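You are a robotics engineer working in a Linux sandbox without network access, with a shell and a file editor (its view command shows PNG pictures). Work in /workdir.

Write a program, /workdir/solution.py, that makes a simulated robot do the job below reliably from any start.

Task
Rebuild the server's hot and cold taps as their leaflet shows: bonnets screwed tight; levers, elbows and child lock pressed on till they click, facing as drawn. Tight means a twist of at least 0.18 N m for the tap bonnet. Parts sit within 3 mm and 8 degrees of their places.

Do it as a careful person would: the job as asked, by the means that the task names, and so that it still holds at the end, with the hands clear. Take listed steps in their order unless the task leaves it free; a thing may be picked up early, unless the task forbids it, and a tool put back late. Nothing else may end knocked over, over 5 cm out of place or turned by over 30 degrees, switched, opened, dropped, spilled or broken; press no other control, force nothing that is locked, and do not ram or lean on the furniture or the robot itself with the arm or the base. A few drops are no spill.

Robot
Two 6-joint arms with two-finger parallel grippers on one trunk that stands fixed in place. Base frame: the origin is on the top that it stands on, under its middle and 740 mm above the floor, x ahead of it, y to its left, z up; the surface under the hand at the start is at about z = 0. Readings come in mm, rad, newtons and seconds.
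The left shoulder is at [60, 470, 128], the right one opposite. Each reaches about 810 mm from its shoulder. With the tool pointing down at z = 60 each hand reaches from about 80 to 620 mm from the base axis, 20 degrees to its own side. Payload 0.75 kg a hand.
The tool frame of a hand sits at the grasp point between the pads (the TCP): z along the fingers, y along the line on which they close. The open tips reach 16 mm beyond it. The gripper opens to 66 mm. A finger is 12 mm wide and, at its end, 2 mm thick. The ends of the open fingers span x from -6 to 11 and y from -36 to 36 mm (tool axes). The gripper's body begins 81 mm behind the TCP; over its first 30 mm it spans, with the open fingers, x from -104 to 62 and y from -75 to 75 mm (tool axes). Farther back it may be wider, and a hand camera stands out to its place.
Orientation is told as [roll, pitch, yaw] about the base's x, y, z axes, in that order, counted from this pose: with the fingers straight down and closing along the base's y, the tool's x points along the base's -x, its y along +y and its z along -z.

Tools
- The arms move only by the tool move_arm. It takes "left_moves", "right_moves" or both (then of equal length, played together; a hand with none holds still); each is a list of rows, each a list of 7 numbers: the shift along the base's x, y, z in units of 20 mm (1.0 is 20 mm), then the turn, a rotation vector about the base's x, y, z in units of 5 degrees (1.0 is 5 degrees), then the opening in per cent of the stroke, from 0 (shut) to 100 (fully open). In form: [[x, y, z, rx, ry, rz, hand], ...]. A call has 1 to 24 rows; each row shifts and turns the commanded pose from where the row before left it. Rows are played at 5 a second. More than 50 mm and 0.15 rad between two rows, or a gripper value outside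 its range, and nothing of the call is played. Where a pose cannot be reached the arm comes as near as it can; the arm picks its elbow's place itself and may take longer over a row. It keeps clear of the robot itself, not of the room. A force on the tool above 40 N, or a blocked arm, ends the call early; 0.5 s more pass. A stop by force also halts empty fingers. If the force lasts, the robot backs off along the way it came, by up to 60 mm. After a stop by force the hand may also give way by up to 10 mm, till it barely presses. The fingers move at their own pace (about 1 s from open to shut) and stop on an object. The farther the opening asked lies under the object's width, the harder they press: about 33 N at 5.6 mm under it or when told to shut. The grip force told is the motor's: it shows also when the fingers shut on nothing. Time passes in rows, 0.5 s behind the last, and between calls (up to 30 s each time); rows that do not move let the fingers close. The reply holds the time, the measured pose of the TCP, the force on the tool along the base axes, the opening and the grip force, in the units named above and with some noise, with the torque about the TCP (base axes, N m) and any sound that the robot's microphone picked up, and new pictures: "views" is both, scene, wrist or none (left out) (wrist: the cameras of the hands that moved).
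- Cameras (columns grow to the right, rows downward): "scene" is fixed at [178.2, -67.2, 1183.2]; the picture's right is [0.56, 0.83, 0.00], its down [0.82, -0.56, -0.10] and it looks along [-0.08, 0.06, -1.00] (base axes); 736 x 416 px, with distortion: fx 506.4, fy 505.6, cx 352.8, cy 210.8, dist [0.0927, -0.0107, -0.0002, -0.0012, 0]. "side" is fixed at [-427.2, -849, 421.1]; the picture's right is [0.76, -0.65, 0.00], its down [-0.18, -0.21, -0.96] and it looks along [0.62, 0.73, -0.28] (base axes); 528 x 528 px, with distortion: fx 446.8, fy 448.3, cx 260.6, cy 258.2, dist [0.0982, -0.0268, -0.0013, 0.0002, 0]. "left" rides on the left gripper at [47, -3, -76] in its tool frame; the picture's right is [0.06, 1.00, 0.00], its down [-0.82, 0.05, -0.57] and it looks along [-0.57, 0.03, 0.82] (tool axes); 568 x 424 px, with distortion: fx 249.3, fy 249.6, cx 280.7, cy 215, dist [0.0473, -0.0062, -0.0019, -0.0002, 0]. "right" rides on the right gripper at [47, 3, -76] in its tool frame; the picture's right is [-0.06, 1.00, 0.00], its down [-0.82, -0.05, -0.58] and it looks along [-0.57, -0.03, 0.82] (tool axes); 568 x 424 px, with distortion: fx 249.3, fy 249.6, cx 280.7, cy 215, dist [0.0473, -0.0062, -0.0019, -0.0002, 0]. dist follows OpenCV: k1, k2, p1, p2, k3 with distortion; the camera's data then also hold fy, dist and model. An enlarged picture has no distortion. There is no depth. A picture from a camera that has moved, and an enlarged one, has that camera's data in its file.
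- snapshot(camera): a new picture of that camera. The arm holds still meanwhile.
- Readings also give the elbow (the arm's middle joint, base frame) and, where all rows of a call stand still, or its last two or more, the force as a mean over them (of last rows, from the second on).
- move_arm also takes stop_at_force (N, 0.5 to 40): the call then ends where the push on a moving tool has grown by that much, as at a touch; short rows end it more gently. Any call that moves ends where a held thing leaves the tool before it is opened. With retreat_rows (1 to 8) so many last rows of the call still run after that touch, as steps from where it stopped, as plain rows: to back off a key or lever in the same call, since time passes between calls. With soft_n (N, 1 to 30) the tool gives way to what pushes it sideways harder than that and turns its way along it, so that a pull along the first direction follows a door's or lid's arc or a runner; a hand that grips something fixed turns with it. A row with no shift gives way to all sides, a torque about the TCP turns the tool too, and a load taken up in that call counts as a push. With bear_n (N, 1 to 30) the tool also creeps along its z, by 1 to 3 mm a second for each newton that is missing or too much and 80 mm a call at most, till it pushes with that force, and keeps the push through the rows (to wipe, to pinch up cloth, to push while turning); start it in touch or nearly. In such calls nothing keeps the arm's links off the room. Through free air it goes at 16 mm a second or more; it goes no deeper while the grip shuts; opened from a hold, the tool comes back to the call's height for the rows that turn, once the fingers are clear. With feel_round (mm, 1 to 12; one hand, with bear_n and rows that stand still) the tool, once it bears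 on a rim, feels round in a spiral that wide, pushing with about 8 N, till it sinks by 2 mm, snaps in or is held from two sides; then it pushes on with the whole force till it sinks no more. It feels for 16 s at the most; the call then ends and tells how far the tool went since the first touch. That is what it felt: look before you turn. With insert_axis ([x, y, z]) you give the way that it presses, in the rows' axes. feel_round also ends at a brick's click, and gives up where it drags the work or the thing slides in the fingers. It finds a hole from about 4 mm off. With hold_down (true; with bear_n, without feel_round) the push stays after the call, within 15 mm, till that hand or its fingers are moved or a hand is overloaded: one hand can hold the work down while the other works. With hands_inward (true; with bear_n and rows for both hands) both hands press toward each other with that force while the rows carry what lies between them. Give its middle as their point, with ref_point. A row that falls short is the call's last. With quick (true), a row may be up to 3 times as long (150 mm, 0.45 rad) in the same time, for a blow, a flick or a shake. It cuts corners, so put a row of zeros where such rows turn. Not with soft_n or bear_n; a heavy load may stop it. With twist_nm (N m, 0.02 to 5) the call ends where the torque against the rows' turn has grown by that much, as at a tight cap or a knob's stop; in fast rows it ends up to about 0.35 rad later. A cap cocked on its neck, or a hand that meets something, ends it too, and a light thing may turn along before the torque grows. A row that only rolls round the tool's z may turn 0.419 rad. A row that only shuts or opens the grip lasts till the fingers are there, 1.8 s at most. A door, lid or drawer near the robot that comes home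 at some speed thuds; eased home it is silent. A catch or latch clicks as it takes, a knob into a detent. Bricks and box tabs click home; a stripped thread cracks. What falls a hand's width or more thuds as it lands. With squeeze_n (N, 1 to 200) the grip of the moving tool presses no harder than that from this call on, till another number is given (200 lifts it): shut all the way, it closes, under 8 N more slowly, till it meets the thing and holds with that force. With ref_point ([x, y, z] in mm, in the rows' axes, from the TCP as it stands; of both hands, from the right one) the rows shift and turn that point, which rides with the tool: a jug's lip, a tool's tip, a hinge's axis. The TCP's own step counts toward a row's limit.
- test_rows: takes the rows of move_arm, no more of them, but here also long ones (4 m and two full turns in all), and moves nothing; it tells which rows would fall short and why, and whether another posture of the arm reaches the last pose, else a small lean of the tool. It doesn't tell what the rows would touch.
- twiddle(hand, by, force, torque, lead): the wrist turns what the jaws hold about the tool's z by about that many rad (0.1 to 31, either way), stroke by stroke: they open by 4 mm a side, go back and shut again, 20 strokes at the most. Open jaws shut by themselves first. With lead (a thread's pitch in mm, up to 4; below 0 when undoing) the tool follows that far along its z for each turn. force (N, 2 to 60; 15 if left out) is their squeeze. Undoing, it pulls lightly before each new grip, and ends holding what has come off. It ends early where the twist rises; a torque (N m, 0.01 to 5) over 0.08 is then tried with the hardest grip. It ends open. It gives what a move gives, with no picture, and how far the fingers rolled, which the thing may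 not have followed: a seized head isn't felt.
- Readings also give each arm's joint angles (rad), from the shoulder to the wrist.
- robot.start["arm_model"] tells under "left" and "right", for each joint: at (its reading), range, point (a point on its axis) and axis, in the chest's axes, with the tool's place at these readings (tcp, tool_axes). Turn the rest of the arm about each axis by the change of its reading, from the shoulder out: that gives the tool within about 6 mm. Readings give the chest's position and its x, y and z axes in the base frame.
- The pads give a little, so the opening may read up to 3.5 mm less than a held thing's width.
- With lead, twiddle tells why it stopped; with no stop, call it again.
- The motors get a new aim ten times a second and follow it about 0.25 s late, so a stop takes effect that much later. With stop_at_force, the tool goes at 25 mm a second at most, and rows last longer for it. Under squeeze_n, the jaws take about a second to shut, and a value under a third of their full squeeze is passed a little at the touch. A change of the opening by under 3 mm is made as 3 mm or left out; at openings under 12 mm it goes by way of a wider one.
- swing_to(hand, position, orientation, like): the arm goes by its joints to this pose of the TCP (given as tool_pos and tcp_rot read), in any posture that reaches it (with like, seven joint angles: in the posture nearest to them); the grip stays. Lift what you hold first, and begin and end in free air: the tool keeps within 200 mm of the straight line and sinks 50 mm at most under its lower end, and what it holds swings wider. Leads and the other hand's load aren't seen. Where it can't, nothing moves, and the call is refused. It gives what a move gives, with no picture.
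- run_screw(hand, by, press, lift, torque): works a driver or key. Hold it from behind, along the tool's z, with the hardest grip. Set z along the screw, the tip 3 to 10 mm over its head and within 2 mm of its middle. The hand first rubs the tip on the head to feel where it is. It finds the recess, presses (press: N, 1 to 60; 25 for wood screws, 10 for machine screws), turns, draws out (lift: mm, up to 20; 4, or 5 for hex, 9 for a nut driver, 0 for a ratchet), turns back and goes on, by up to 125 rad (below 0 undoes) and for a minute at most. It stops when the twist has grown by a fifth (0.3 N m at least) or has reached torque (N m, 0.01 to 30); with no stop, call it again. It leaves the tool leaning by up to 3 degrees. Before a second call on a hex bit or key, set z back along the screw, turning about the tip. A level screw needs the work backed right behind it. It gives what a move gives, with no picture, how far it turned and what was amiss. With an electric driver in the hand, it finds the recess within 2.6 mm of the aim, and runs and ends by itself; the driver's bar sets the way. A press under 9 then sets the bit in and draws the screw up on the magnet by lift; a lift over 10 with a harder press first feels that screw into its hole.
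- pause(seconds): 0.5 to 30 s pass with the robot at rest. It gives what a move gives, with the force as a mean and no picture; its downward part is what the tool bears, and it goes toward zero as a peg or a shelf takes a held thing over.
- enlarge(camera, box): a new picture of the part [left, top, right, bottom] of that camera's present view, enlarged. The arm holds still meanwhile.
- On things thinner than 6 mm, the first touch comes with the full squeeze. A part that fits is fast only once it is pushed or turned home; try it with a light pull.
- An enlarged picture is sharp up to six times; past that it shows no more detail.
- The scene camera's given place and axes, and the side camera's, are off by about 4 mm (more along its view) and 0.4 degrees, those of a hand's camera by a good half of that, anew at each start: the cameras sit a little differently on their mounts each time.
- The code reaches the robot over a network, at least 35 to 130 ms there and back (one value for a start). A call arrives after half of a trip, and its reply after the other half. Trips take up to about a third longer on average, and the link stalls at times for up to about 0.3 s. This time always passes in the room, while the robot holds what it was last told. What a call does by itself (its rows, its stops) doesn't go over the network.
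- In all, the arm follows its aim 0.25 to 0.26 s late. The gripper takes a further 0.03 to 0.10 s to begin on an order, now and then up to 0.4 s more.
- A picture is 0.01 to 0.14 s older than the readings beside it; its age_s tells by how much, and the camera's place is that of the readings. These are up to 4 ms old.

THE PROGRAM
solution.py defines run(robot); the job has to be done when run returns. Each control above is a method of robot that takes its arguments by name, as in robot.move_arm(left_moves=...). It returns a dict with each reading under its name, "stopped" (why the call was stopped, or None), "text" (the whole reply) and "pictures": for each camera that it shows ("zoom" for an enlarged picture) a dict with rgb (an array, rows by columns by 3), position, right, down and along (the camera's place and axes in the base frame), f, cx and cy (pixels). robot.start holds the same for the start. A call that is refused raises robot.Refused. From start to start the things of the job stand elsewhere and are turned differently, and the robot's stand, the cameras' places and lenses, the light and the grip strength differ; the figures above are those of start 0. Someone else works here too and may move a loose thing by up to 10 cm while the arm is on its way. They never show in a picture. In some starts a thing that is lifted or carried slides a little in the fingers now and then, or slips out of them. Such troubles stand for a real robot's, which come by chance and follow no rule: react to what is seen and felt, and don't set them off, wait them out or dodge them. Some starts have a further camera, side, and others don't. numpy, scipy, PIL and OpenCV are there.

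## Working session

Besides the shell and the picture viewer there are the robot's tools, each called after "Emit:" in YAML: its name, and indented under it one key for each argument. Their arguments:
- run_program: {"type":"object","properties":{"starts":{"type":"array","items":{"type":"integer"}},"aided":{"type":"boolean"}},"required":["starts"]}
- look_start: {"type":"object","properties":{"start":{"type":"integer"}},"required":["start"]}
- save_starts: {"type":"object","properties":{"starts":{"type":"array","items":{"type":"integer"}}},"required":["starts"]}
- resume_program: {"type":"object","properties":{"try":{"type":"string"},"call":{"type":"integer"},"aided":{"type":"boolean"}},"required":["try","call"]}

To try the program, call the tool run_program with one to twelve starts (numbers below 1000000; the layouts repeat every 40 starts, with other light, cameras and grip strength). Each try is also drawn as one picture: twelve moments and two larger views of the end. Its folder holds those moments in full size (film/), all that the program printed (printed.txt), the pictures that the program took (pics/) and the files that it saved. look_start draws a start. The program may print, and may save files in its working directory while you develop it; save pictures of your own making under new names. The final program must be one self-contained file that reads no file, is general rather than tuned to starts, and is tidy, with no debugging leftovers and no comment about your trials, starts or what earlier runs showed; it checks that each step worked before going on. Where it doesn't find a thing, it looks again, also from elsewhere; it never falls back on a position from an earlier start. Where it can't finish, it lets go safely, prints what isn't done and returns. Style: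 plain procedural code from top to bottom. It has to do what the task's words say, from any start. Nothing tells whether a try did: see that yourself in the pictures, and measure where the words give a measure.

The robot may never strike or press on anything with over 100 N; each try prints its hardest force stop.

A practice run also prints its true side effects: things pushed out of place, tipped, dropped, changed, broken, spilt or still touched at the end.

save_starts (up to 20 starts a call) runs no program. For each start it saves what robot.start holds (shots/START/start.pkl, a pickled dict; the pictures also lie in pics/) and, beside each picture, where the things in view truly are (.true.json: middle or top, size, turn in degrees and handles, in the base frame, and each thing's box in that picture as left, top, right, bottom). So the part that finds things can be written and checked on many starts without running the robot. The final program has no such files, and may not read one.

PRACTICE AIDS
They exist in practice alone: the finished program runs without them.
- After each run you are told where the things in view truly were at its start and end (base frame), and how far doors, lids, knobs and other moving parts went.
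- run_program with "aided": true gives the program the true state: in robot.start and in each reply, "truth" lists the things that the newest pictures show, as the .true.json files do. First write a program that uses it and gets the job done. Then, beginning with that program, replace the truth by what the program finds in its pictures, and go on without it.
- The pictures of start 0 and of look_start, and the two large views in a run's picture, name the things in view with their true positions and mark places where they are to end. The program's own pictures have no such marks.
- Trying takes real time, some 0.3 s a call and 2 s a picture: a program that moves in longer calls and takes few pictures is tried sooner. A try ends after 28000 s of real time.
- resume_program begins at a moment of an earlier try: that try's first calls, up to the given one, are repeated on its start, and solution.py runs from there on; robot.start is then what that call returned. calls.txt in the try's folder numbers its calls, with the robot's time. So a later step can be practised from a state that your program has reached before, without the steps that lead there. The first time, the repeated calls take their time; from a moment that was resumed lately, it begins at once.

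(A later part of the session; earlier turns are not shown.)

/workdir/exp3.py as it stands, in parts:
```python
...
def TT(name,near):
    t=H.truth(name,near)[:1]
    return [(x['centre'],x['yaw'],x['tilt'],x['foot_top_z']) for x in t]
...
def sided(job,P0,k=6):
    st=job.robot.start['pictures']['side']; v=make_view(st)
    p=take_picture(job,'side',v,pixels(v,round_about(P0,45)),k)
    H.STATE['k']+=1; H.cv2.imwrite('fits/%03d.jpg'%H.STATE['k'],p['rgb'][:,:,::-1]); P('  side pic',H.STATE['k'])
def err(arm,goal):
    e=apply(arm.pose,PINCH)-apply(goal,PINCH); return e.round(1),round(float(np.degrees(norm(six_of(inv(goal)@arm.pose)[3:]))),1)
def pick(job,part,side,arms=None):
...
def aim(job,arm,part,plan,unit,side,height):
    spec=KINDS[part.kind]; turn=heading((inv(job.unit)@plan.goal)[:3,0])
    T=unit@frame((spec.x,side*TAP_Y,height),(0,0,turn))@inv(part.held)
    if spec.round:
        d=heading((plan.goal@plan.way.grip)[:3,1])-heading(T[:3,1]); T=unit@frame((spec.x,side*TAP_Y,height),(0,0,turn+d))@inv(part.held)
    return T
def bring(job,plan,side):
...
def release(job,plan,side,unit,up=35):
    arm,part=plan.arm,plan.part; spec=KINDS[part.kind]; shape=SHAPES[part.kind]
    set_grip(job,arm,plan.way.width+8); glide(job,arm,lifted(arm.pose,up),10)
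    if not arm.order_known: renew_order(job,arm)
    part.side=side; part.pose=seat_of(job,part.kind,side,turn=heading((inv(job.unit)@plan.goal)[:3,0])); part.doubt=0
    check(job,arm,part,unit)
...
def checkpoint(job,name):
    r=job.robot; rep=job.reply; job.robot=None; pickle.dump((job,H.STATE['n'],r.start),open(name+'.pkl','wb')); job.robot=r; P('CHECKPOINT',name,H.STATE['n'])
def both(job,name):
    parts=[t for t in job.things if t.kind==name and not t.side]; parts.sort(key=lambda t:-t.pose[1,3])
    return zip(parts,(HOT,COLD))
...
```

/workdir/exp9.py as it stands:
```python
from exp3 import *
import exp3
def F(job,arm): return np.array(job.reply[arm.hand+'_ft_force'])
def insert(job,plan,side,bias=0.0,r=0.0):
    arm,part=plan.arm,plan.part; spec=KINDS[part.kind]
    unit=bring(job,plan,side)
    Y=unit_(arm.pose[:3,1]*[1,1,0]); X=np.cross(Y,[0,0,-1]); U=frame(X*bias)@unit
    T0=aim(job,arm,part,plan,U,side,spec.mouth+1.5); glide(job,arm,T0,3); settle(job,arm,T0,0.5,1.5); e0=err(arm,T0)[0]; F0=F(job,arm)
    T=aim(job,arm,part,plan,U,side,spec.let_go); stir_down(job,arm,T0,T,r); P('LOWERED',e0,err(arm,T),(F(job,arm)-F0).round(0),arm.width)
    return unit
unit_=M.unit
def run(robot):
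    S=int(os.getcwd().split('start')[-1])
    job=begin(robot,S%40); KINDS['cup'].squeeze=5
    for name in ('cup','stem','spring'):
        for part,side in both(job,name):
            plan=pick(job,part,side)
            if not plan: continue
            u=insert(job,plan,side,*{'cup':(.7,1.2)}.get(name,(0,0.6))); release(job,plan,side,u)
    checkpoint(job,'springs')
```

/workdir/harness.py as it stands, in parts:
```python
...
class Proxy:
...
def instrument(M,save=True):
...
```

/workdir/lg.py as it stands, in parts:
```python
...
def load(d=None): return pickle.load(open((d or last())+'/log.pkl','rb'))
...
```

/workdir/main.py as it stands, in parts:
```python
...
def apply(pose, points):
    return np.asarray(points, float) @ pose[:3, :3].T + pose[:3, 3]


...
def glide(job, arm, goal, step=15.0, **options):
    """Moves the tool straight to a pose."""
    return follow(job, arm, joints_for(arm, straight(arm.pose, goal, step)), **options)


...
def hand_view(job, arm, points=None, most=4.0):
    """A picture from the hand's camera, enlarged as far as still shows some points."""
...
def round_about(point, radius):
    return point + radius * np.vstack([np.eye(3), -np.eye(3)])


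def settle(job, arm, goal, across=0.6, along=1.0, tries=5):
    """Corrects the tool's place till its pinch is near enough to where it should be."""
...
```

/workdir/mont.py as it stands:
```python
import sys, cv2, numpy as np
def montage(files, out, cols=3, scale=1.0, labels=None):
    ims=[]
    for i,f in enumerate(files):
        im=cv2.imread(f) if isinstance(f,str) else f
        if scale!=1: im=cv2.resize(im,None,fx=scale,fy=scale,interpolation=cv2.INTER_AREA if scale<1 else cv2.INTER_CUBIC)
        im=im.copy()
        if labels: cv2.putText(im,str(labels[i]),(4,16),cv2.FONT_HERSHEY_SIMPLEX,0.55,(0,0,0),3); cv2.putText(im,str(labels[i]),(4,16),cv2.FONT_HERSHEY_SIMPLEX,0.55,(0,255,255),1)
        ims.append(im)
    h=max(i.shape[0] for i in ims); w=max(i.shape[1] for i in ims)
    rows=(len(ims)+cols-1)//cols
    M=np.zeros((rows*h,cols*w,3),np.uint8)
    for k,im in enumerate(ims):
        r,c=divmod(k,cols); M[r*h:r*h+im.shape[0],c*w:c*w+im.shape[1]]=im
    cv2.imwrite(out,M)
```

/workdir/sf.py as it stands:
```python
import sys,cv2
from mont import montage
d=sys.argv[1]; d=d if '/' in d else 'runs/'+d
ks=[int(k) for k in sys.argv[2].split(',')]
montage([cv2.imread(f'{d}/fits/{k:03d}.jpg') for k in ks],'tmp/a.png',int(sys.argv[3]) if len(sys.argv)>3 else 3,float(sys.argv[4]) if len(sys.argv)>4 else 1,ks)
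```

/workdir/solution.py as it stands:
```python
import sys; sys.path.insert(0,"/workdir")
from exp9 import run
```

Emit:
run_program:
  starts: [0,40,7]
  aided: true

```text
start 0: the program ran to its end; ended at 238 s after 169 calls; force stops 0; side effects: none; picture: runs/018_start0/film.png
truly, at the start (base frame, mm): valve cup middle [96.0, 118.0, 10.0], turned -171.0 degrees; valve stem middle [361.0, 198.0, 26.0], turned 149.0 degrees; valve spring middle [339.0, 261.0, 8.0], turned 134.0 degrees; sealing ring middle [232.0, 350.0, 21.0], turned -78.0 degrees; valve cup middle [100.0, -5.0, 10.0], turned 144.0 degrees; valve stem middle [191.0, -127.0, 26.0], turned -122.0 degrees; valve spring middle [279.0, 195.0, 8.0], turned -139.0 degrees; sealing ring middle [286.0, -285.0, 21.0], turned -69.0 degrees; tap bonnet middle [28.0, 94.0, 12.0], turned 93.0 degrees; red tap lever middle [6.0, -300.0, 13.0], turned -27.0 degrees; inlet elbow middle [350.0, 362.0, 8.0], turned -113.0 degrees; tap bonnet middle [121.0, -113.0, 12.0], turned -75.0 degrees; blue tap lever middle [45.0, 306.0, 10.0], turned -4.0 degrees; inlet elbow middle [22.0, -90.0, 8.0], turned 131.0 degrees; child lock button middle [121.0, 62.0, 7.0], turned 55.0 degrees; tap parts block middle [242.0, 303.0, 10.0], turned -78.0 degrees
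truly, at the end (base frame, mm): valve stem middle [192.0, 89.0, 82.0], turned 120.0 degrees; valve spring middle [192.0, 88.0, 81.0], turned 82.0 degrees; sealing ring middle [232.0, 350.0, 21.0], turned -78.0 degrees; valve cup middle [192.0, -8.0, 60.0], turned 113.0 degrees; valve stem middle [192.0, -8.0, 82.0], turned -120.0 degrees; valve spring middle [193.0, -7.0, 81.0], turned -165.0 degrees; sealing ring middle [286.0, -285.0, 21.0], turned -69.0 degrees; tap bonnet middle [28.0, 94.0, 12.0], turned 93.0 degrees; red tap lever middle [6.0, -300.0, 13.0], turned -27.0 degrees; inlet elbow middle [350.0, 362.0, 8.0], turned -113.0 degrees; tap bonnet middle [121.0, -113.0, 12.0], turned -75.0 degrees; blue tap lever middle [45.0, 306.0, 10.0], turned -4.0 degrees; inlet elbow middle [22.0, -90.0, 8.0], turned 131.0 degrees; child lock button middle [121.0, 62.0, 7.0], turned 55.0 degrees; tap parts block middle [269.0, -240.0, 10.0], turned -69.0 degrees; tap leaflet middle [506.0, 142.0, 133.0], turned -92.0 degrees

start 40: the program ran to its end; ended at 219 s after 155 calls; force stops 0; side effects: none; picture: runs/018_start40/film.png
truly, at the start (base frame, mm): valve cup middle [96.0, 118.0, 10.0], turned -171.0 degrees; valve stem middle [361.0, 198.0, 26.0], turned 149.0 degrees; valve spring middle [339.0, 261.0, 8.0], turned 134.0 degrees; sealing ring middle [232.0, 350.0, 21.0], turned -78.0 degrees; valve cup middle [100.0, -5.0, 10.0], turned 144.0 degrees; valve stem middle [191.0, -127.0, 26.0], turned -122.0 degrees; valve spring middle [279.0, 195.0, 8.0], turned -139.0 degrees; sealing ring middle [286.0, -285.0, 21.0], turned -69.0 degrees; tap bonnet middle [28.0, 94.0, 12.0], turned 93.0 degrees; red tap lever middle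 [6.0, -300.0, 13.0], turned -27.0 degrees; inlet elbow middle [350.0, 362.0, 8.0], turned -113.0 degrees; tap bonnet middle [121.0, -113.0, 12.0], turned -75.0 degrees; blue tap lever middle [45.0, 306.0, 10.0], turned -4.0 degrees; inlet elbow middle [22.0, -90.0, 8.0], turned 131.0 degrees; child lock button middle [121.0, 62.0, 7.0], turned 55.0 degrees; tap parts block middle [269.0, -240.0, 10.0], turned -69.0 degrees
truly, at the end (base frame, mm): valve cup middle [192.0, 88.0, 60.0], turned -166.0 degrees; valve stem middle [192.0, 88.0, 82.0], turned 119.0 degrees; valve spring middle [193.0, 88.0, 81.0], turned 85.0 degrees; sealing ring middle [232.0, 350.0, 21.0], turned -78.0 degrees; valve cup middle [192.0, -8.0, 60.0], turned 107.0 degrees; valve stem middle [193.0, -8.0, 82.0], turned -120.0 degrees; valve spring middle [192.0, -8.0, 81.0], turned -163.0 degrees; sealing ring middle [286.0, -285.0, 21.0], turned -69.0 degrees; tap bonnet middle [28.0, 94.0, 12.0], turned 93.0 degrees; red tap lever middle [6.0, -300.0, 13.0], turned -27.0 degrees; inlet elbow middle [350.0, 362.0, 8.0], turned -113.0 degrees; tap bonnet middle [121.0, -113.0, 12.0], turned -75.0 degrees; blue tap lever middle [45.0, 306.0, 10.0], turned -4.0 degrees; inlet elbow middle [22.0, -90.0, 8.0], turned 131.0 degrees; child lock button middle [121.0, 62.0, 7.0], turned 55.0 degrees; tap parts block middle [269.0, -240.0, 10.0], turned -69.0 degrees

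start 7: the program ran to its end; ended at 256 s after 165 calls; force stops 0; side effects: none; picture: runs/018_start7/film.png
truly, at the start (base frame, mm): valve cup middle [66.0, 206.0, 10.0], turned 124.0 degrees; valve stem middle [314.0, 200.0, 26.0], turned -116.0 degrees; valve spring middle [209.0, 404.0, 8.0], turned -6.0 degrees; sealing ring middle [342.0, 362.0, 21.0], turned -97.0 degrees; valve cup middle [171.0, -272.0, 10.0], turned -142.0 degrees; valve stem middle [374.0, -46.0, 26.0], turned 0.0 degrees; valve spring middle [62.0, -269.0, 8.0], turned -26.0 degrees; sealing ring middle [296.0, -256.0, 21.0], turned -92.0 degrees; tap bonnet middle [108.0, 75.0, 12.0], turned -32.0 degrees; red tap lever middle [14.0, -160.0, 13.0], turned 107.0 degrees; inlet elbow middle [381.0, 142.0, 8.0], turned -23.0 degrees; tap bonnet middle [233.0, -385.0, 12.0], turned -156.0 degrees; blue tap lever middle [202.0, 316.0, 10.0], turned -126.0 degrees; inlet elbow middle [421.0, -132.0, 8.0], turned 164.0 degrees; child lock button middle [147.0, -98.0, 7.0], turned -65.0 degrees; tap parts block middle [337.0, 314.0, 10.0], turned -97.0 degrees
truly, at the end (base frame, mm): valve cup middle [241.0, 88.0, 60.0], turned 150.0 degrees; valve stem middle [241.0, 88.0, 82.0], turned -136.0 degrees; valve spring middle [242.0, 88.0, 81.0], turned -42.0 degrees; sealing ring middle [342.0, 362.0, 21.0], turned -97.0 degrees; valve cup middle [241.0, -8.0, 60.0], turned -112.0 degrees; valve stem middle [241.0, -8.0, 82.0], turned 15.0 degrees; valve spring middle [242.0, -8.0, 81.0], turned -44.0 degrees; sealing ring middle [296.0, -256.0, 21.0], turned -92.0 degrees; tap bonnet middle [108.0, 75.0, 12.0], turned -32.0 degrees; red tap lever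 middle [14.0, -160.0, 13.0], turned 107.0 degrees; inlet elbow middle [381.0, 142.0, 8.0], turned -23.0 degrees; tap bonnet middle [233.0, -385.0, 12.0], turned -156.0 degrees; blue tap lever middle [202.0, 316.0, 10.0], turned -126.0 degrees; inlet elbow middle [421.0, -132.0, 8.0], turned 164.0 degrees; child lock button middle [147.0, -98.0, 7.0], turned -65.0 degrees; tap parts block middle [298.0, -208.0, 10.0], turned -92.0 degrees
```

```bash
cd /workdir && grep -hE "CHECKPOINT|LOWERED" runs/018_*/out.txt
cat > exp10.py <<'E'
from exp9 import *
def resume(robot,path):
    robot=H.Proxy(robot); H.instrument(M); exp3.fit=M.fit
    job,n,st=pickle.load(open('/workdir/runs/'+path+'.pkl','rb')); robot.start=st; job.robot=robot; H.STATE['n']=n
    return job
def snap(job,arm,pt,r=35):
    v=hand_view(job,arm,round_about(pt,r)); H.STATE['k']+=1; H.cv2.imwrite('fits/%03d.jpg'%H.STATE['k'],v.rgb[:,:,::-1]); P('  pic',H.STATE['k'])
_sg=M.set_grip
def sg(job,arm,opening,**k):
    if k.get('squeeze_n')==200 and opening==0: opening=28
    return _sg(job,arm,opening,**k)
exp3.set_grip=sg
def ring(job,part,side,low):
    plan=pick(job,part,side); arm=plan.arm; spec=KINDS['ring']
    u=bring(job,plan,side); F0=F(job,arm); tap=apply(u,(0,side*48,78))
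    for h in (84,81,78,low):
        T=aim(job,arm,part,plan,u,side,h); glide(job,arm,T,2,free=h>83)
        if h==84: settle(job,arm,T,.5,1.5)
        snap(job,arm,tap,30); P('ring at',h,err(arm,T),(F(job,arm)-F0).round(0),arm.width,TT('sealing ring',tap))
    sided(job,tap)
    release(job,plan,side,u)
def run(robot):
    job=resume(robot,'018_start0/springs')
    for (part,side),low in zip(both(job,'ring'),(74,78)): ring(job,part,side,low)
    checkpoint(job,'rings')
E
sed -i 's/exp9/exp10/' solution.py
```

```text
  80.4 #45 LOWERED [ 0.4 -0.7 -0.2] (array([ 0.3,  0.7, -0.9]), 0.2) [ 1. -4.  2.] 17.8
 108.4 #69 LOWERED [ 0.3 -0.5  0.3] (array([-0.2, -0.5, -1.3]), 0.1) [-5. 12. -1.] 17.4
 134.3 #90 LOWERED [ 0.3 -0.3  0. ] (array([-0.6,  1.4, -0.1]), 0.4) [-0.  8.  6.] 5.1
 173.2 #118 LOWERED [-0.2  1.  -0.7] (array([-0.2,  0.3, -0.4]), 0.4) [ -6. -18.  -1.] 5.1
 209.4 #144 LOWERED [ 0.2 -0.  -0. ] (array([-0. , -0.2, -0.5]), 0.2) [-1.  9.  2.] 12.6
 234.8 #165 LOWERED [ 0.1 -0.2 -0.2] (array([ 1.2,  0. , -1.3]), 0.2) [  4. -15.   7.] 13.1
 237.7 #169 CHECKPOINT springs 169
  73.7 #40 LOWERED [ 0.3 -0.3  0.8] (array([-0. , -0.1,  0.1]), 0.4) [  3. -10.   6.] 16.8
  98.4 #61 LOWERED [-0.2 -0.3  0.5] (array([-0.9, -0. , -1.1]), 0.1) [  2. -12.   4.] 16.6
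 125.6 #84 LOWERED [-0.5 -0.2  0.6] (array([-1.1, -1.7, -1.2]), 0.3) [-2.  8.  4.] 5.2
 160.3 #109 LOWERED [ 0.3 -0.1 -1.2] (array([ 0.5, -1. , -1.2]), 0.0) [-3. -7.  4.] 5.0
 193.2 #131 LOWERED [-0.   0.1  0.8] (array([ 0.7, -0.4, -1.4]), 0.3) [-4. 10.  3.] 12.8
 216.3 #151 LOWERED [ 0.2 -0.1 -0.3] (array([-1.9,  0.9, -1.6]), 0.2) [-4. 10.  2.] 13.2
 219.1 #155 CHECKPOINT springs 155
  78.4 #41 LOWERED [ 0.4  0.2 -1.2] (array([ 0. , -0.4, -1.6]), 0.2) [-7. 12.  2.] 15.8
 112.8 #64 LOWERED [ 0.2 -0.4  0. ] (array([-0.2, -0.8,  2.1]), 0.4) [-2.  0.  7.] 15.0
 148.5 #89 LOWERED [-0.2 -0.3 -0.6] (array([-0.9,  0.3, -2.6]), 0.3) [-3.  7.  2.] 5.1
 184.1 #114 LOWERED [0.4 0.2 0.7] (array([-0.4, -1.5,  1.4]), 0.4) [-2. -4. -2.] 5.0
 216.4 #135 LOWERED [ 0.  -0.4 -0.2] (array([ 0.9, -0.6, -0.9]), 0.2) [  6. -11.   5.] 12.8
 253.7 #161 LOWERED [0.1 0.8 0.5] (array([ 1.8,  0.6, -2.4]), 0.3) [1. 4. 5.] 12.8
 256.1 #165 CHECKPOINT springs 165
```

Emit:
resume_program:
  try: "018_start0"
  call: 169
  aided: true

```text
start 0: the program ran to its end; ended at 314 s after 53 calls; force stops 10, the hardest at 42 N; side effects: wt rack hot tipped; wt rack cold tipped; picture: runs/019_start0/film.png
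truly, at the start (base frame, mm): valve cup middle [96.0, 118.0, 10.0], turned -171.0 degrees; valve stem middle [361.0, 198.0, 26.0], turned 149.0 degrees; valve spring middle [339.0, 261.0, 8.0], turned 134.0 degrees; sealing ring middle [232.0, 350.0, 21.0], turned -78.0 degrees; valve cup middle [100.0, -5.0, 10.0], turned 144.0 degrees; valve stem middle [191.0, -127.0, 26.0], turned -122.0 degrees; valve spring middle [279.0, 195.0, 8.0], turned -139.0 degrees; sealing ring middle [286.0, -285.0, 21.0], turned -69.0 degrees; tap bonnet middle [28.0, 94.0, 12.0], turned 93.0 degrees; red tap lever middle [6.0, -300.0, 13.0], turned -27.0 degrees; inlet elbow middle [350.0, 362.0, 8.0], turned -113.0 degrees; tap bonnet middle [121.0, -113.0, 12.0], turned -75.0 degrees; blue tap lever middle [45.0, 306.0, 10.0], turned -4.0 degrees; inlet elbow middle [22.0, -90.0, 8.0], turned 131.0 degrees; child lock button middle [121.0, 62.0, 7.0], turned 55.0 degrees; tap parts block middle [242.0, 303.0, 10.0], turned -78.0 degrees
truly, at the end (base frame, mm): valve stem middle [191.0, 90.0, 82.0], turned 113.0 degrees; valve spring middle [191.0, 91.0, 81.0], turned 77.0 degrees; sealing ring middle [179.0, 56.0, 86.0], turned -120.0 degrees; valve cup middle [192.0, -8.0, 61.0], turned 111.0 degrees; valve stem middle [191.0, -11.0, 83.0], turned -120.0 degrees; valve spring middle [190.0, -12.0, 82.0], turned -168.0 degrees; sealing ring middle [183.0, 26.0, 89.0], turned 2.0 degrees; tap bonnet middle [28.0, 94.0, 12.0], turned 93.0 degrees; red tap lever middle [6.0, -300.0, 13.0], turned -27.0 degrees; inlet elbow middle [350.0, 362.0, 8.0], turned -113.0 degrees; tap bonnet middle [121.0, -113.0, 12.0], turned -75.0 degrees; blue tap lever middle [45.0, 306.0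, 10.0], turned -4.0 degrees; inlet elbow middle [22.0, -90.0, 8.0], turned 131.0 degrees; child lock button middle [121.0, 62.0, 7.0], turned 55.0 degrees; tap parts block middle [142.0, 17.0, 65.0], turned 1.0 degrees; tap parts block middle [172.0, 42.0, 62.0], turned -148.0 degrees
```

```bash
cd /workdir && cut -c1-260 runs/019_start0/out.txt | head -40
```

```text
   0.0 #169 == ring 1 left cost 1.6 1.2 lean 0.0 [-0.61 -0.21  2.54 -0.    0.82 -0.03] [-1.22  0.25  1.73  0.    1.16  0.08]
 242.8 #171   fit1 ring q0.69 n 522 d [ 0.1 -0.3 -0.1] [-0.2 -0.2  0. ] at [233.9 352.8  17.9]
 244.2 #172 over [-1.6  0.2 -0.1] 0.1
 244.2 #173   fit2 ring q0.74 n 521 d [ 0.  -0.1 -0.1] [-0.1  0.1 -0.1] at [233.9 352.7  17.8]
 245.6 #174 down [-0.3  0.5  0.3] 0.3
 245.6 #174 settled [-0.3  0.5  0.3] 0.3
 247.3 #175 grip 34.9 32.4 [-0.3  0.3 -0.2] 0.3
 248.8 #176 lifted 31.4 21.9
 248.8 #177   fit3 ring q0.36 n 442 d [ 0.4  0.1 -0.5] [0.9 1.4 0.5] at [233.8 353.5  50.5]
 248.8 #177 truth [([232.0, 350.0, 53.0], -78.0, 0, [50.0, 56.0])] est [233.9 353.5  53. ]
 253.2 #178 at 122 [-0.8 -6.5  3.3] 1.7 34.6
 253.2 #179   fit4 ring q0.49 n 423 d [ 0.7 -0.1  0.3] [-1.2  1.1 -0.2] at [196.2  84.3 125. ]
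 253.2 #179   fit5 unit q0.57 n 1195 d [-0.6 -0.  -0.1] [0.1 0.1 0.1] at [196.9  42.3  -0.1]
 255.7 #180   <move_arm> {} stopped in row 7 (left hand): the force on the tool passed its limit at 40 N  [cmd=meas]
 255.7 #180 at 86.0 [  3.8 -12.9  22.9] 3.9 31.4
 255.7 #181   fit6 ring q0.19 n 403 d [-0.6  0.  -0.3] [-0.   0.2 -0.1] at [200.6  77.  109.1]
 255.7 #181   fit7 unit q0.57 n 681 d [-0.1 -0.5 -0.1] [0.1 0.1 0.2] at [197.5  41.8  -0.2]
 261.0 #183   <move_arm> {} stopped in row 5 (left hand): the force on the tool passed its limit at 40 N  [cmd=meas]
 261.0 #184   pic 8
 261.0 #184 ring at 84 (array([  4.3, -13.9,  21.7]), 4.1) [ 0. -2.  1.] 31.0 [([198.0, 70.0, 109.0], -133.0, 55, [86.0, 132.0])]
 263.8 #185   <move_arm> {} stopped in row 11 (left hand): the force on the tool passed its limit at 40 N  [cmd=meas]
 263.8 #186   pic 9
 263.8 #186 ring at 81 (array([  5. , -16.2,  21.8]), 4.9) [ 1. -3.  1.] 31.4 [([198.0, 68.0, 108.0], -132.0, 55, [85.0, 130.0])]
 266.4 #187   <move_arm> {} stopped in row 9 (left hand): the force on the tool passed its limit at 40 N  [cmd=meas]
 266.4 #188   pic 10
 266.4 #188 ring at 78 (array([  5.2, -16.3,  24.5]), 5.0) [ 0. -2.  1.] 31.4 [([198.0, 68.0, 107.0], -132.0, 55, [85.0, 130.0])]
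 268.9 #189   <move_arm> {} stopped in row 9 (left hand): the force on the tool passed its limit at 40 N  [cmd=meas]
 268.9 #190   pic 11
 268.9 #190 ring at 74 (array([  5.5, -16.5,  28. ]), 5.1) [ 1. -4.  2.] 31.4 [([198.0, 68.0, 107.0], -131.0, 55, [84.0, 130.0])]
 268.9 #191   side pic 12
 271.8 #194   fit13 ring q0.51 n 334 d [-0.4  1.3 -0.3] [ 0.2 -0.7 -0. ] at [196.8  91.1  64.6]
 271.8 #194 RESULT ring [([211.0, 59.0, 89.0], -140.0, 54, [67.0, 111.0])] tap [197.3  90.2]
 271.8 #195   side pic 14
 277.9 #196 == ring -1 right cost 0.4 0.0 lean 0.0 [0.69 0.03 2.25 0.   0.85 0.06] [ 1.28  0.51  1.32 -0.    1.31 -0.03]
 283.2 #198   fit15 ring q0.72 n 522 d [-2.  -1.2  1.2] [ 0.1 -0.3  0. ] at [ 295.1 -282.6   19.2]
 284.4 #199 over [-1.4 -0.5 -1.9] 0.1
 284.4 #200   fit16 ring q0.68 n 520 d [0.1 0.2 0.1] [-0.  -0.2 -0. ] at [ 294.8 -282.7   19.3]
 285.8 #201 down [-0.5 -0.4  0.6] 0.3
 285.8 #201 settled [-0.5 -0.4  0.6] 0.3
 287.4 #202 grip 34.7 33.1 [-0.5 -0.5 -0.2] 0.3
```

View /workdir/runs/019_start0/film.png

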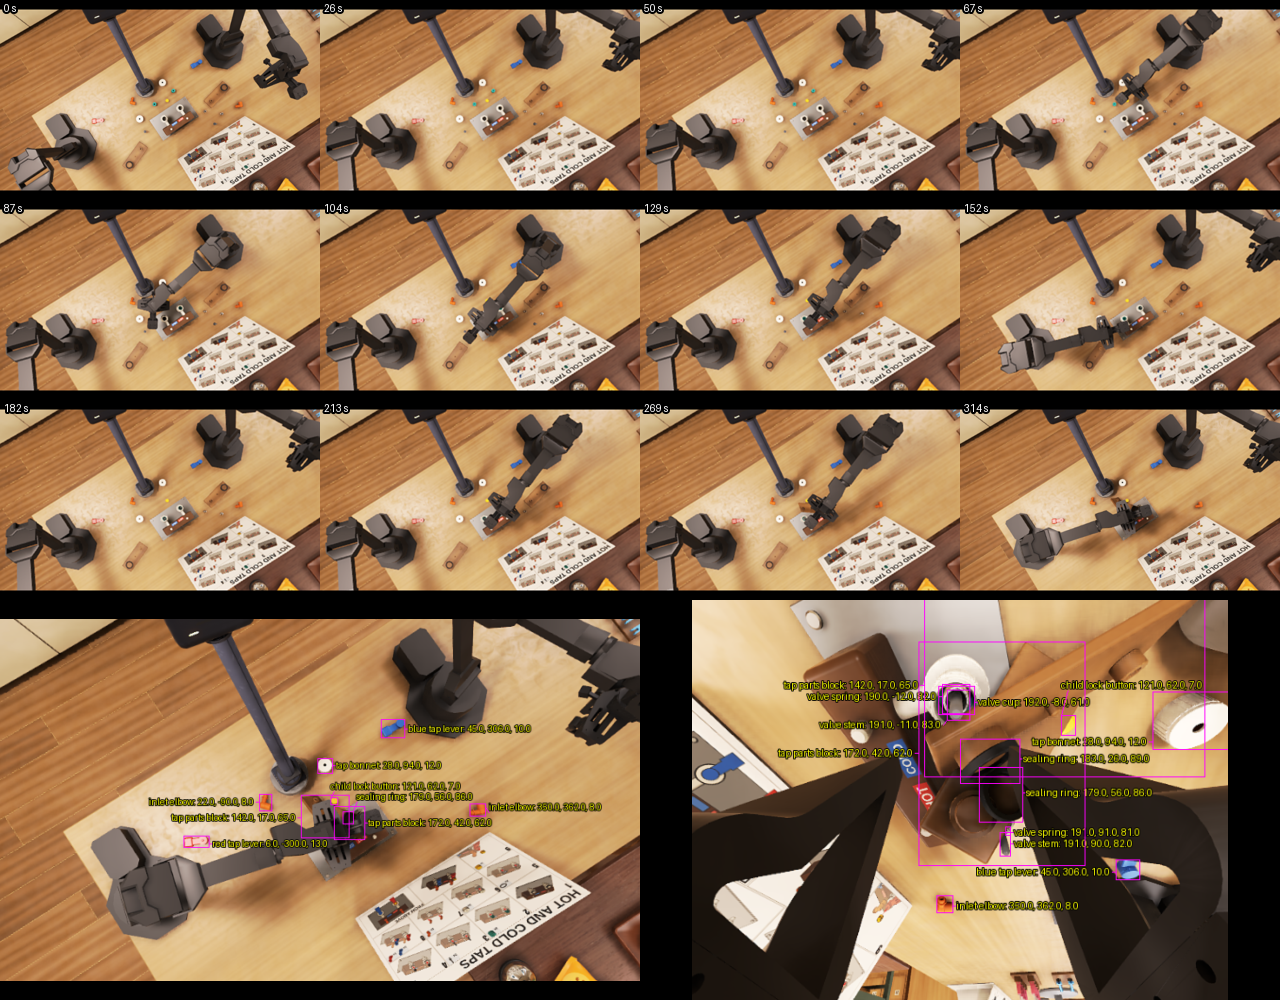

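```bash
cd /workdir && cat exp6.py; grep -hvE "fit[0-9]|adjust" runs/015_start0/out.txt | cut -c1-230 | head -50; python sf.py 019_start0 1,2,3,4 2 1
```

```text
from exp3 import *
def run(robot):
    S=int(os.getcwd().split('start')[-1]); V=S//40
    job=begin(robot,S%40)
    rings=[t for t in job.things if t.kind=='ring']
    for i,part in enumerate(rings):
        arm=job.arms[0 if part.pose[1,3]>0 else 1]; take_turn(job,arm)
        plan=plan_move(job,arm,part,part.pose[None],0,30); home=part.pose
        for w in [[(34.5,35,34),(33,32,33)],[(31,30,31),(29,27,29)]][V][i]:
            d=-4
            G=frame((0,0,d-2.5))@plan.way.grip
            travel(job,arm,joints_for(arm,lifted(home@plan.way.grip,18)),48)
            part.pose=home; f=look_at_part(job,arm,part,8); home=part.pose=f.pose; goal=part.pose@G
            if f.quality<.5: break
            glide(job,arm,lifted(goal,1.5),6); settle(job,arm,goal,0.8,0.8)
            st=lambda:(arm.width,job.reply[arm.hand+'_gripper_force'])
            set_grip(job,arm,w,squeeze_n=200); log=[st()]
            for k in range(3): take_readings(job,job.robot.pause(seconds=.6)); log.append(st())
            part.held=inv(arm.pose)@part.pose; part.held[1,3]=0; log.append('lift')
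            for h in (3,6,10,20):
                ok=glide(job,arm,lifted(goal,h),3); log.append(st()+(round(apply(arm.pose,PINCH)[2]),))
            glide(job,arm,frame((-60,0,60),(0,0,0))@arm.pose,40); glide(job,arm,lifted(goal,22),40); log.append(st())
            view=hand_view(job,arm,round_about(apply(arm.pose@part.held,(0,0,2)),30))
            t=TT('sealing ring',arm.pose[:3,3])
            P('RING',w,log,t,'pinch',apply(arm.pose,PINCH).round(1))
            dz=t[0][0][2]-apply(arm.pose,PINCH)[2]
            if abs(dz)<10: glide(job,arm,lifted(goal,23-dz-apply(goal,PINCH)[2]),4)
            set_grip(job,arm,46); glide(job,arm,lifted(arm.pose,20),10)
  70.8 #37 RING 34.5 [(32.5, 1.0), (33.9, 1.9), (33.8, 1.3), (33.6, 0.3), 'lift', (33.8, 1.0, 19), (33.6, 0.0, 19), (33.8, 0.9, 24), (33.4, 0.0, 34), (33.4, 0.1)] [([232.0, 351.0, 21.0], -78.0, 0, [18.0, 23.0])] pinch [228.3 351.2
  87.3 #52   <move_arm> {} stopped in row 1 (left hand): the held thing left the tool [cmd=meas]
  93.5 #58 RING 35 [(35.2, 2.4), (35.5, 3.8), (35.5, 4.0), (35.5, 3.7), 'lift', (34.7, 1.0, 16), (34.7, 0.9, 18), (34.7, 1.4, 23), (34.7, 0.6, 33), (34.6, 0.1)] [([232.0, 351.0, 21.0], -78.0, 0, [18.0, 23.0])] pinch [229.5 351.   
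 106.9 #69   <move_arm> {} stopped in row 2 (left hand): the held thing left the tool [cmd=meas]
 113.0 #75 RING 34 [(35.0, 5.1), (35.5, 6.5), (35.5, 6.5), (35.5, 6.9), 'lift', (33.9, 1.6, 16), (33.8, 0.4, 19), (33.8, 1.2, 24), (33.4, 0.0, 34), (33.4, 0.1)] [([231.0, 350.0, 21.0], -78.0, 0, [18.0, 23.0])] pinch [231.3 354.7  
 129.1 #83   <move_arm> {'squeeze_n': 200} stopped in row 1 (right hand): the held thing left the tool [cmd=meas]
 134.1 #87   <move_arm> {} stopped in row 2 (right hand): the held thing left the tool [cmd=meas]
 135.6 #88   <move_arm> {} stopped in row 2 (right hand): the held thing left the tool [cmd=meas]
 140.6 #93 RING 33 [(34.6, 8.6), (35.4, 11.4), (35.4, 11.2), (35.4, 11.1), 'lift', (32.6, 2.4, 18), (32.3, 1.1, 20), (32.2, 0.9, 24), (31.8, 0.1, 34), (31.8, 0.1)] [([286.0, -286.0, 21.0], -68.0, 0, [18.0, 23.0])] pinch [ 294.4 -2
 154.4 #105   <move_arm> {} stopped in row 1 (right hand): the held thing left the tool [cmd=meas]
 160.4 #111 RING 32 [(33.8, 12.6), (33.4, 9.5), (33.8, 11.8), (33.4, 10.4), 'lift', (31.7, 4.0, 18), (31.7, 4.0, 20), (31.7, 3.7, 25), (31.5, 3.2, 35), (30.4, 0.1)] [([248.0, -284.0, 10.0], -67.0, 23, [0.0, 19.0])] pinch [ 292.3 -
```

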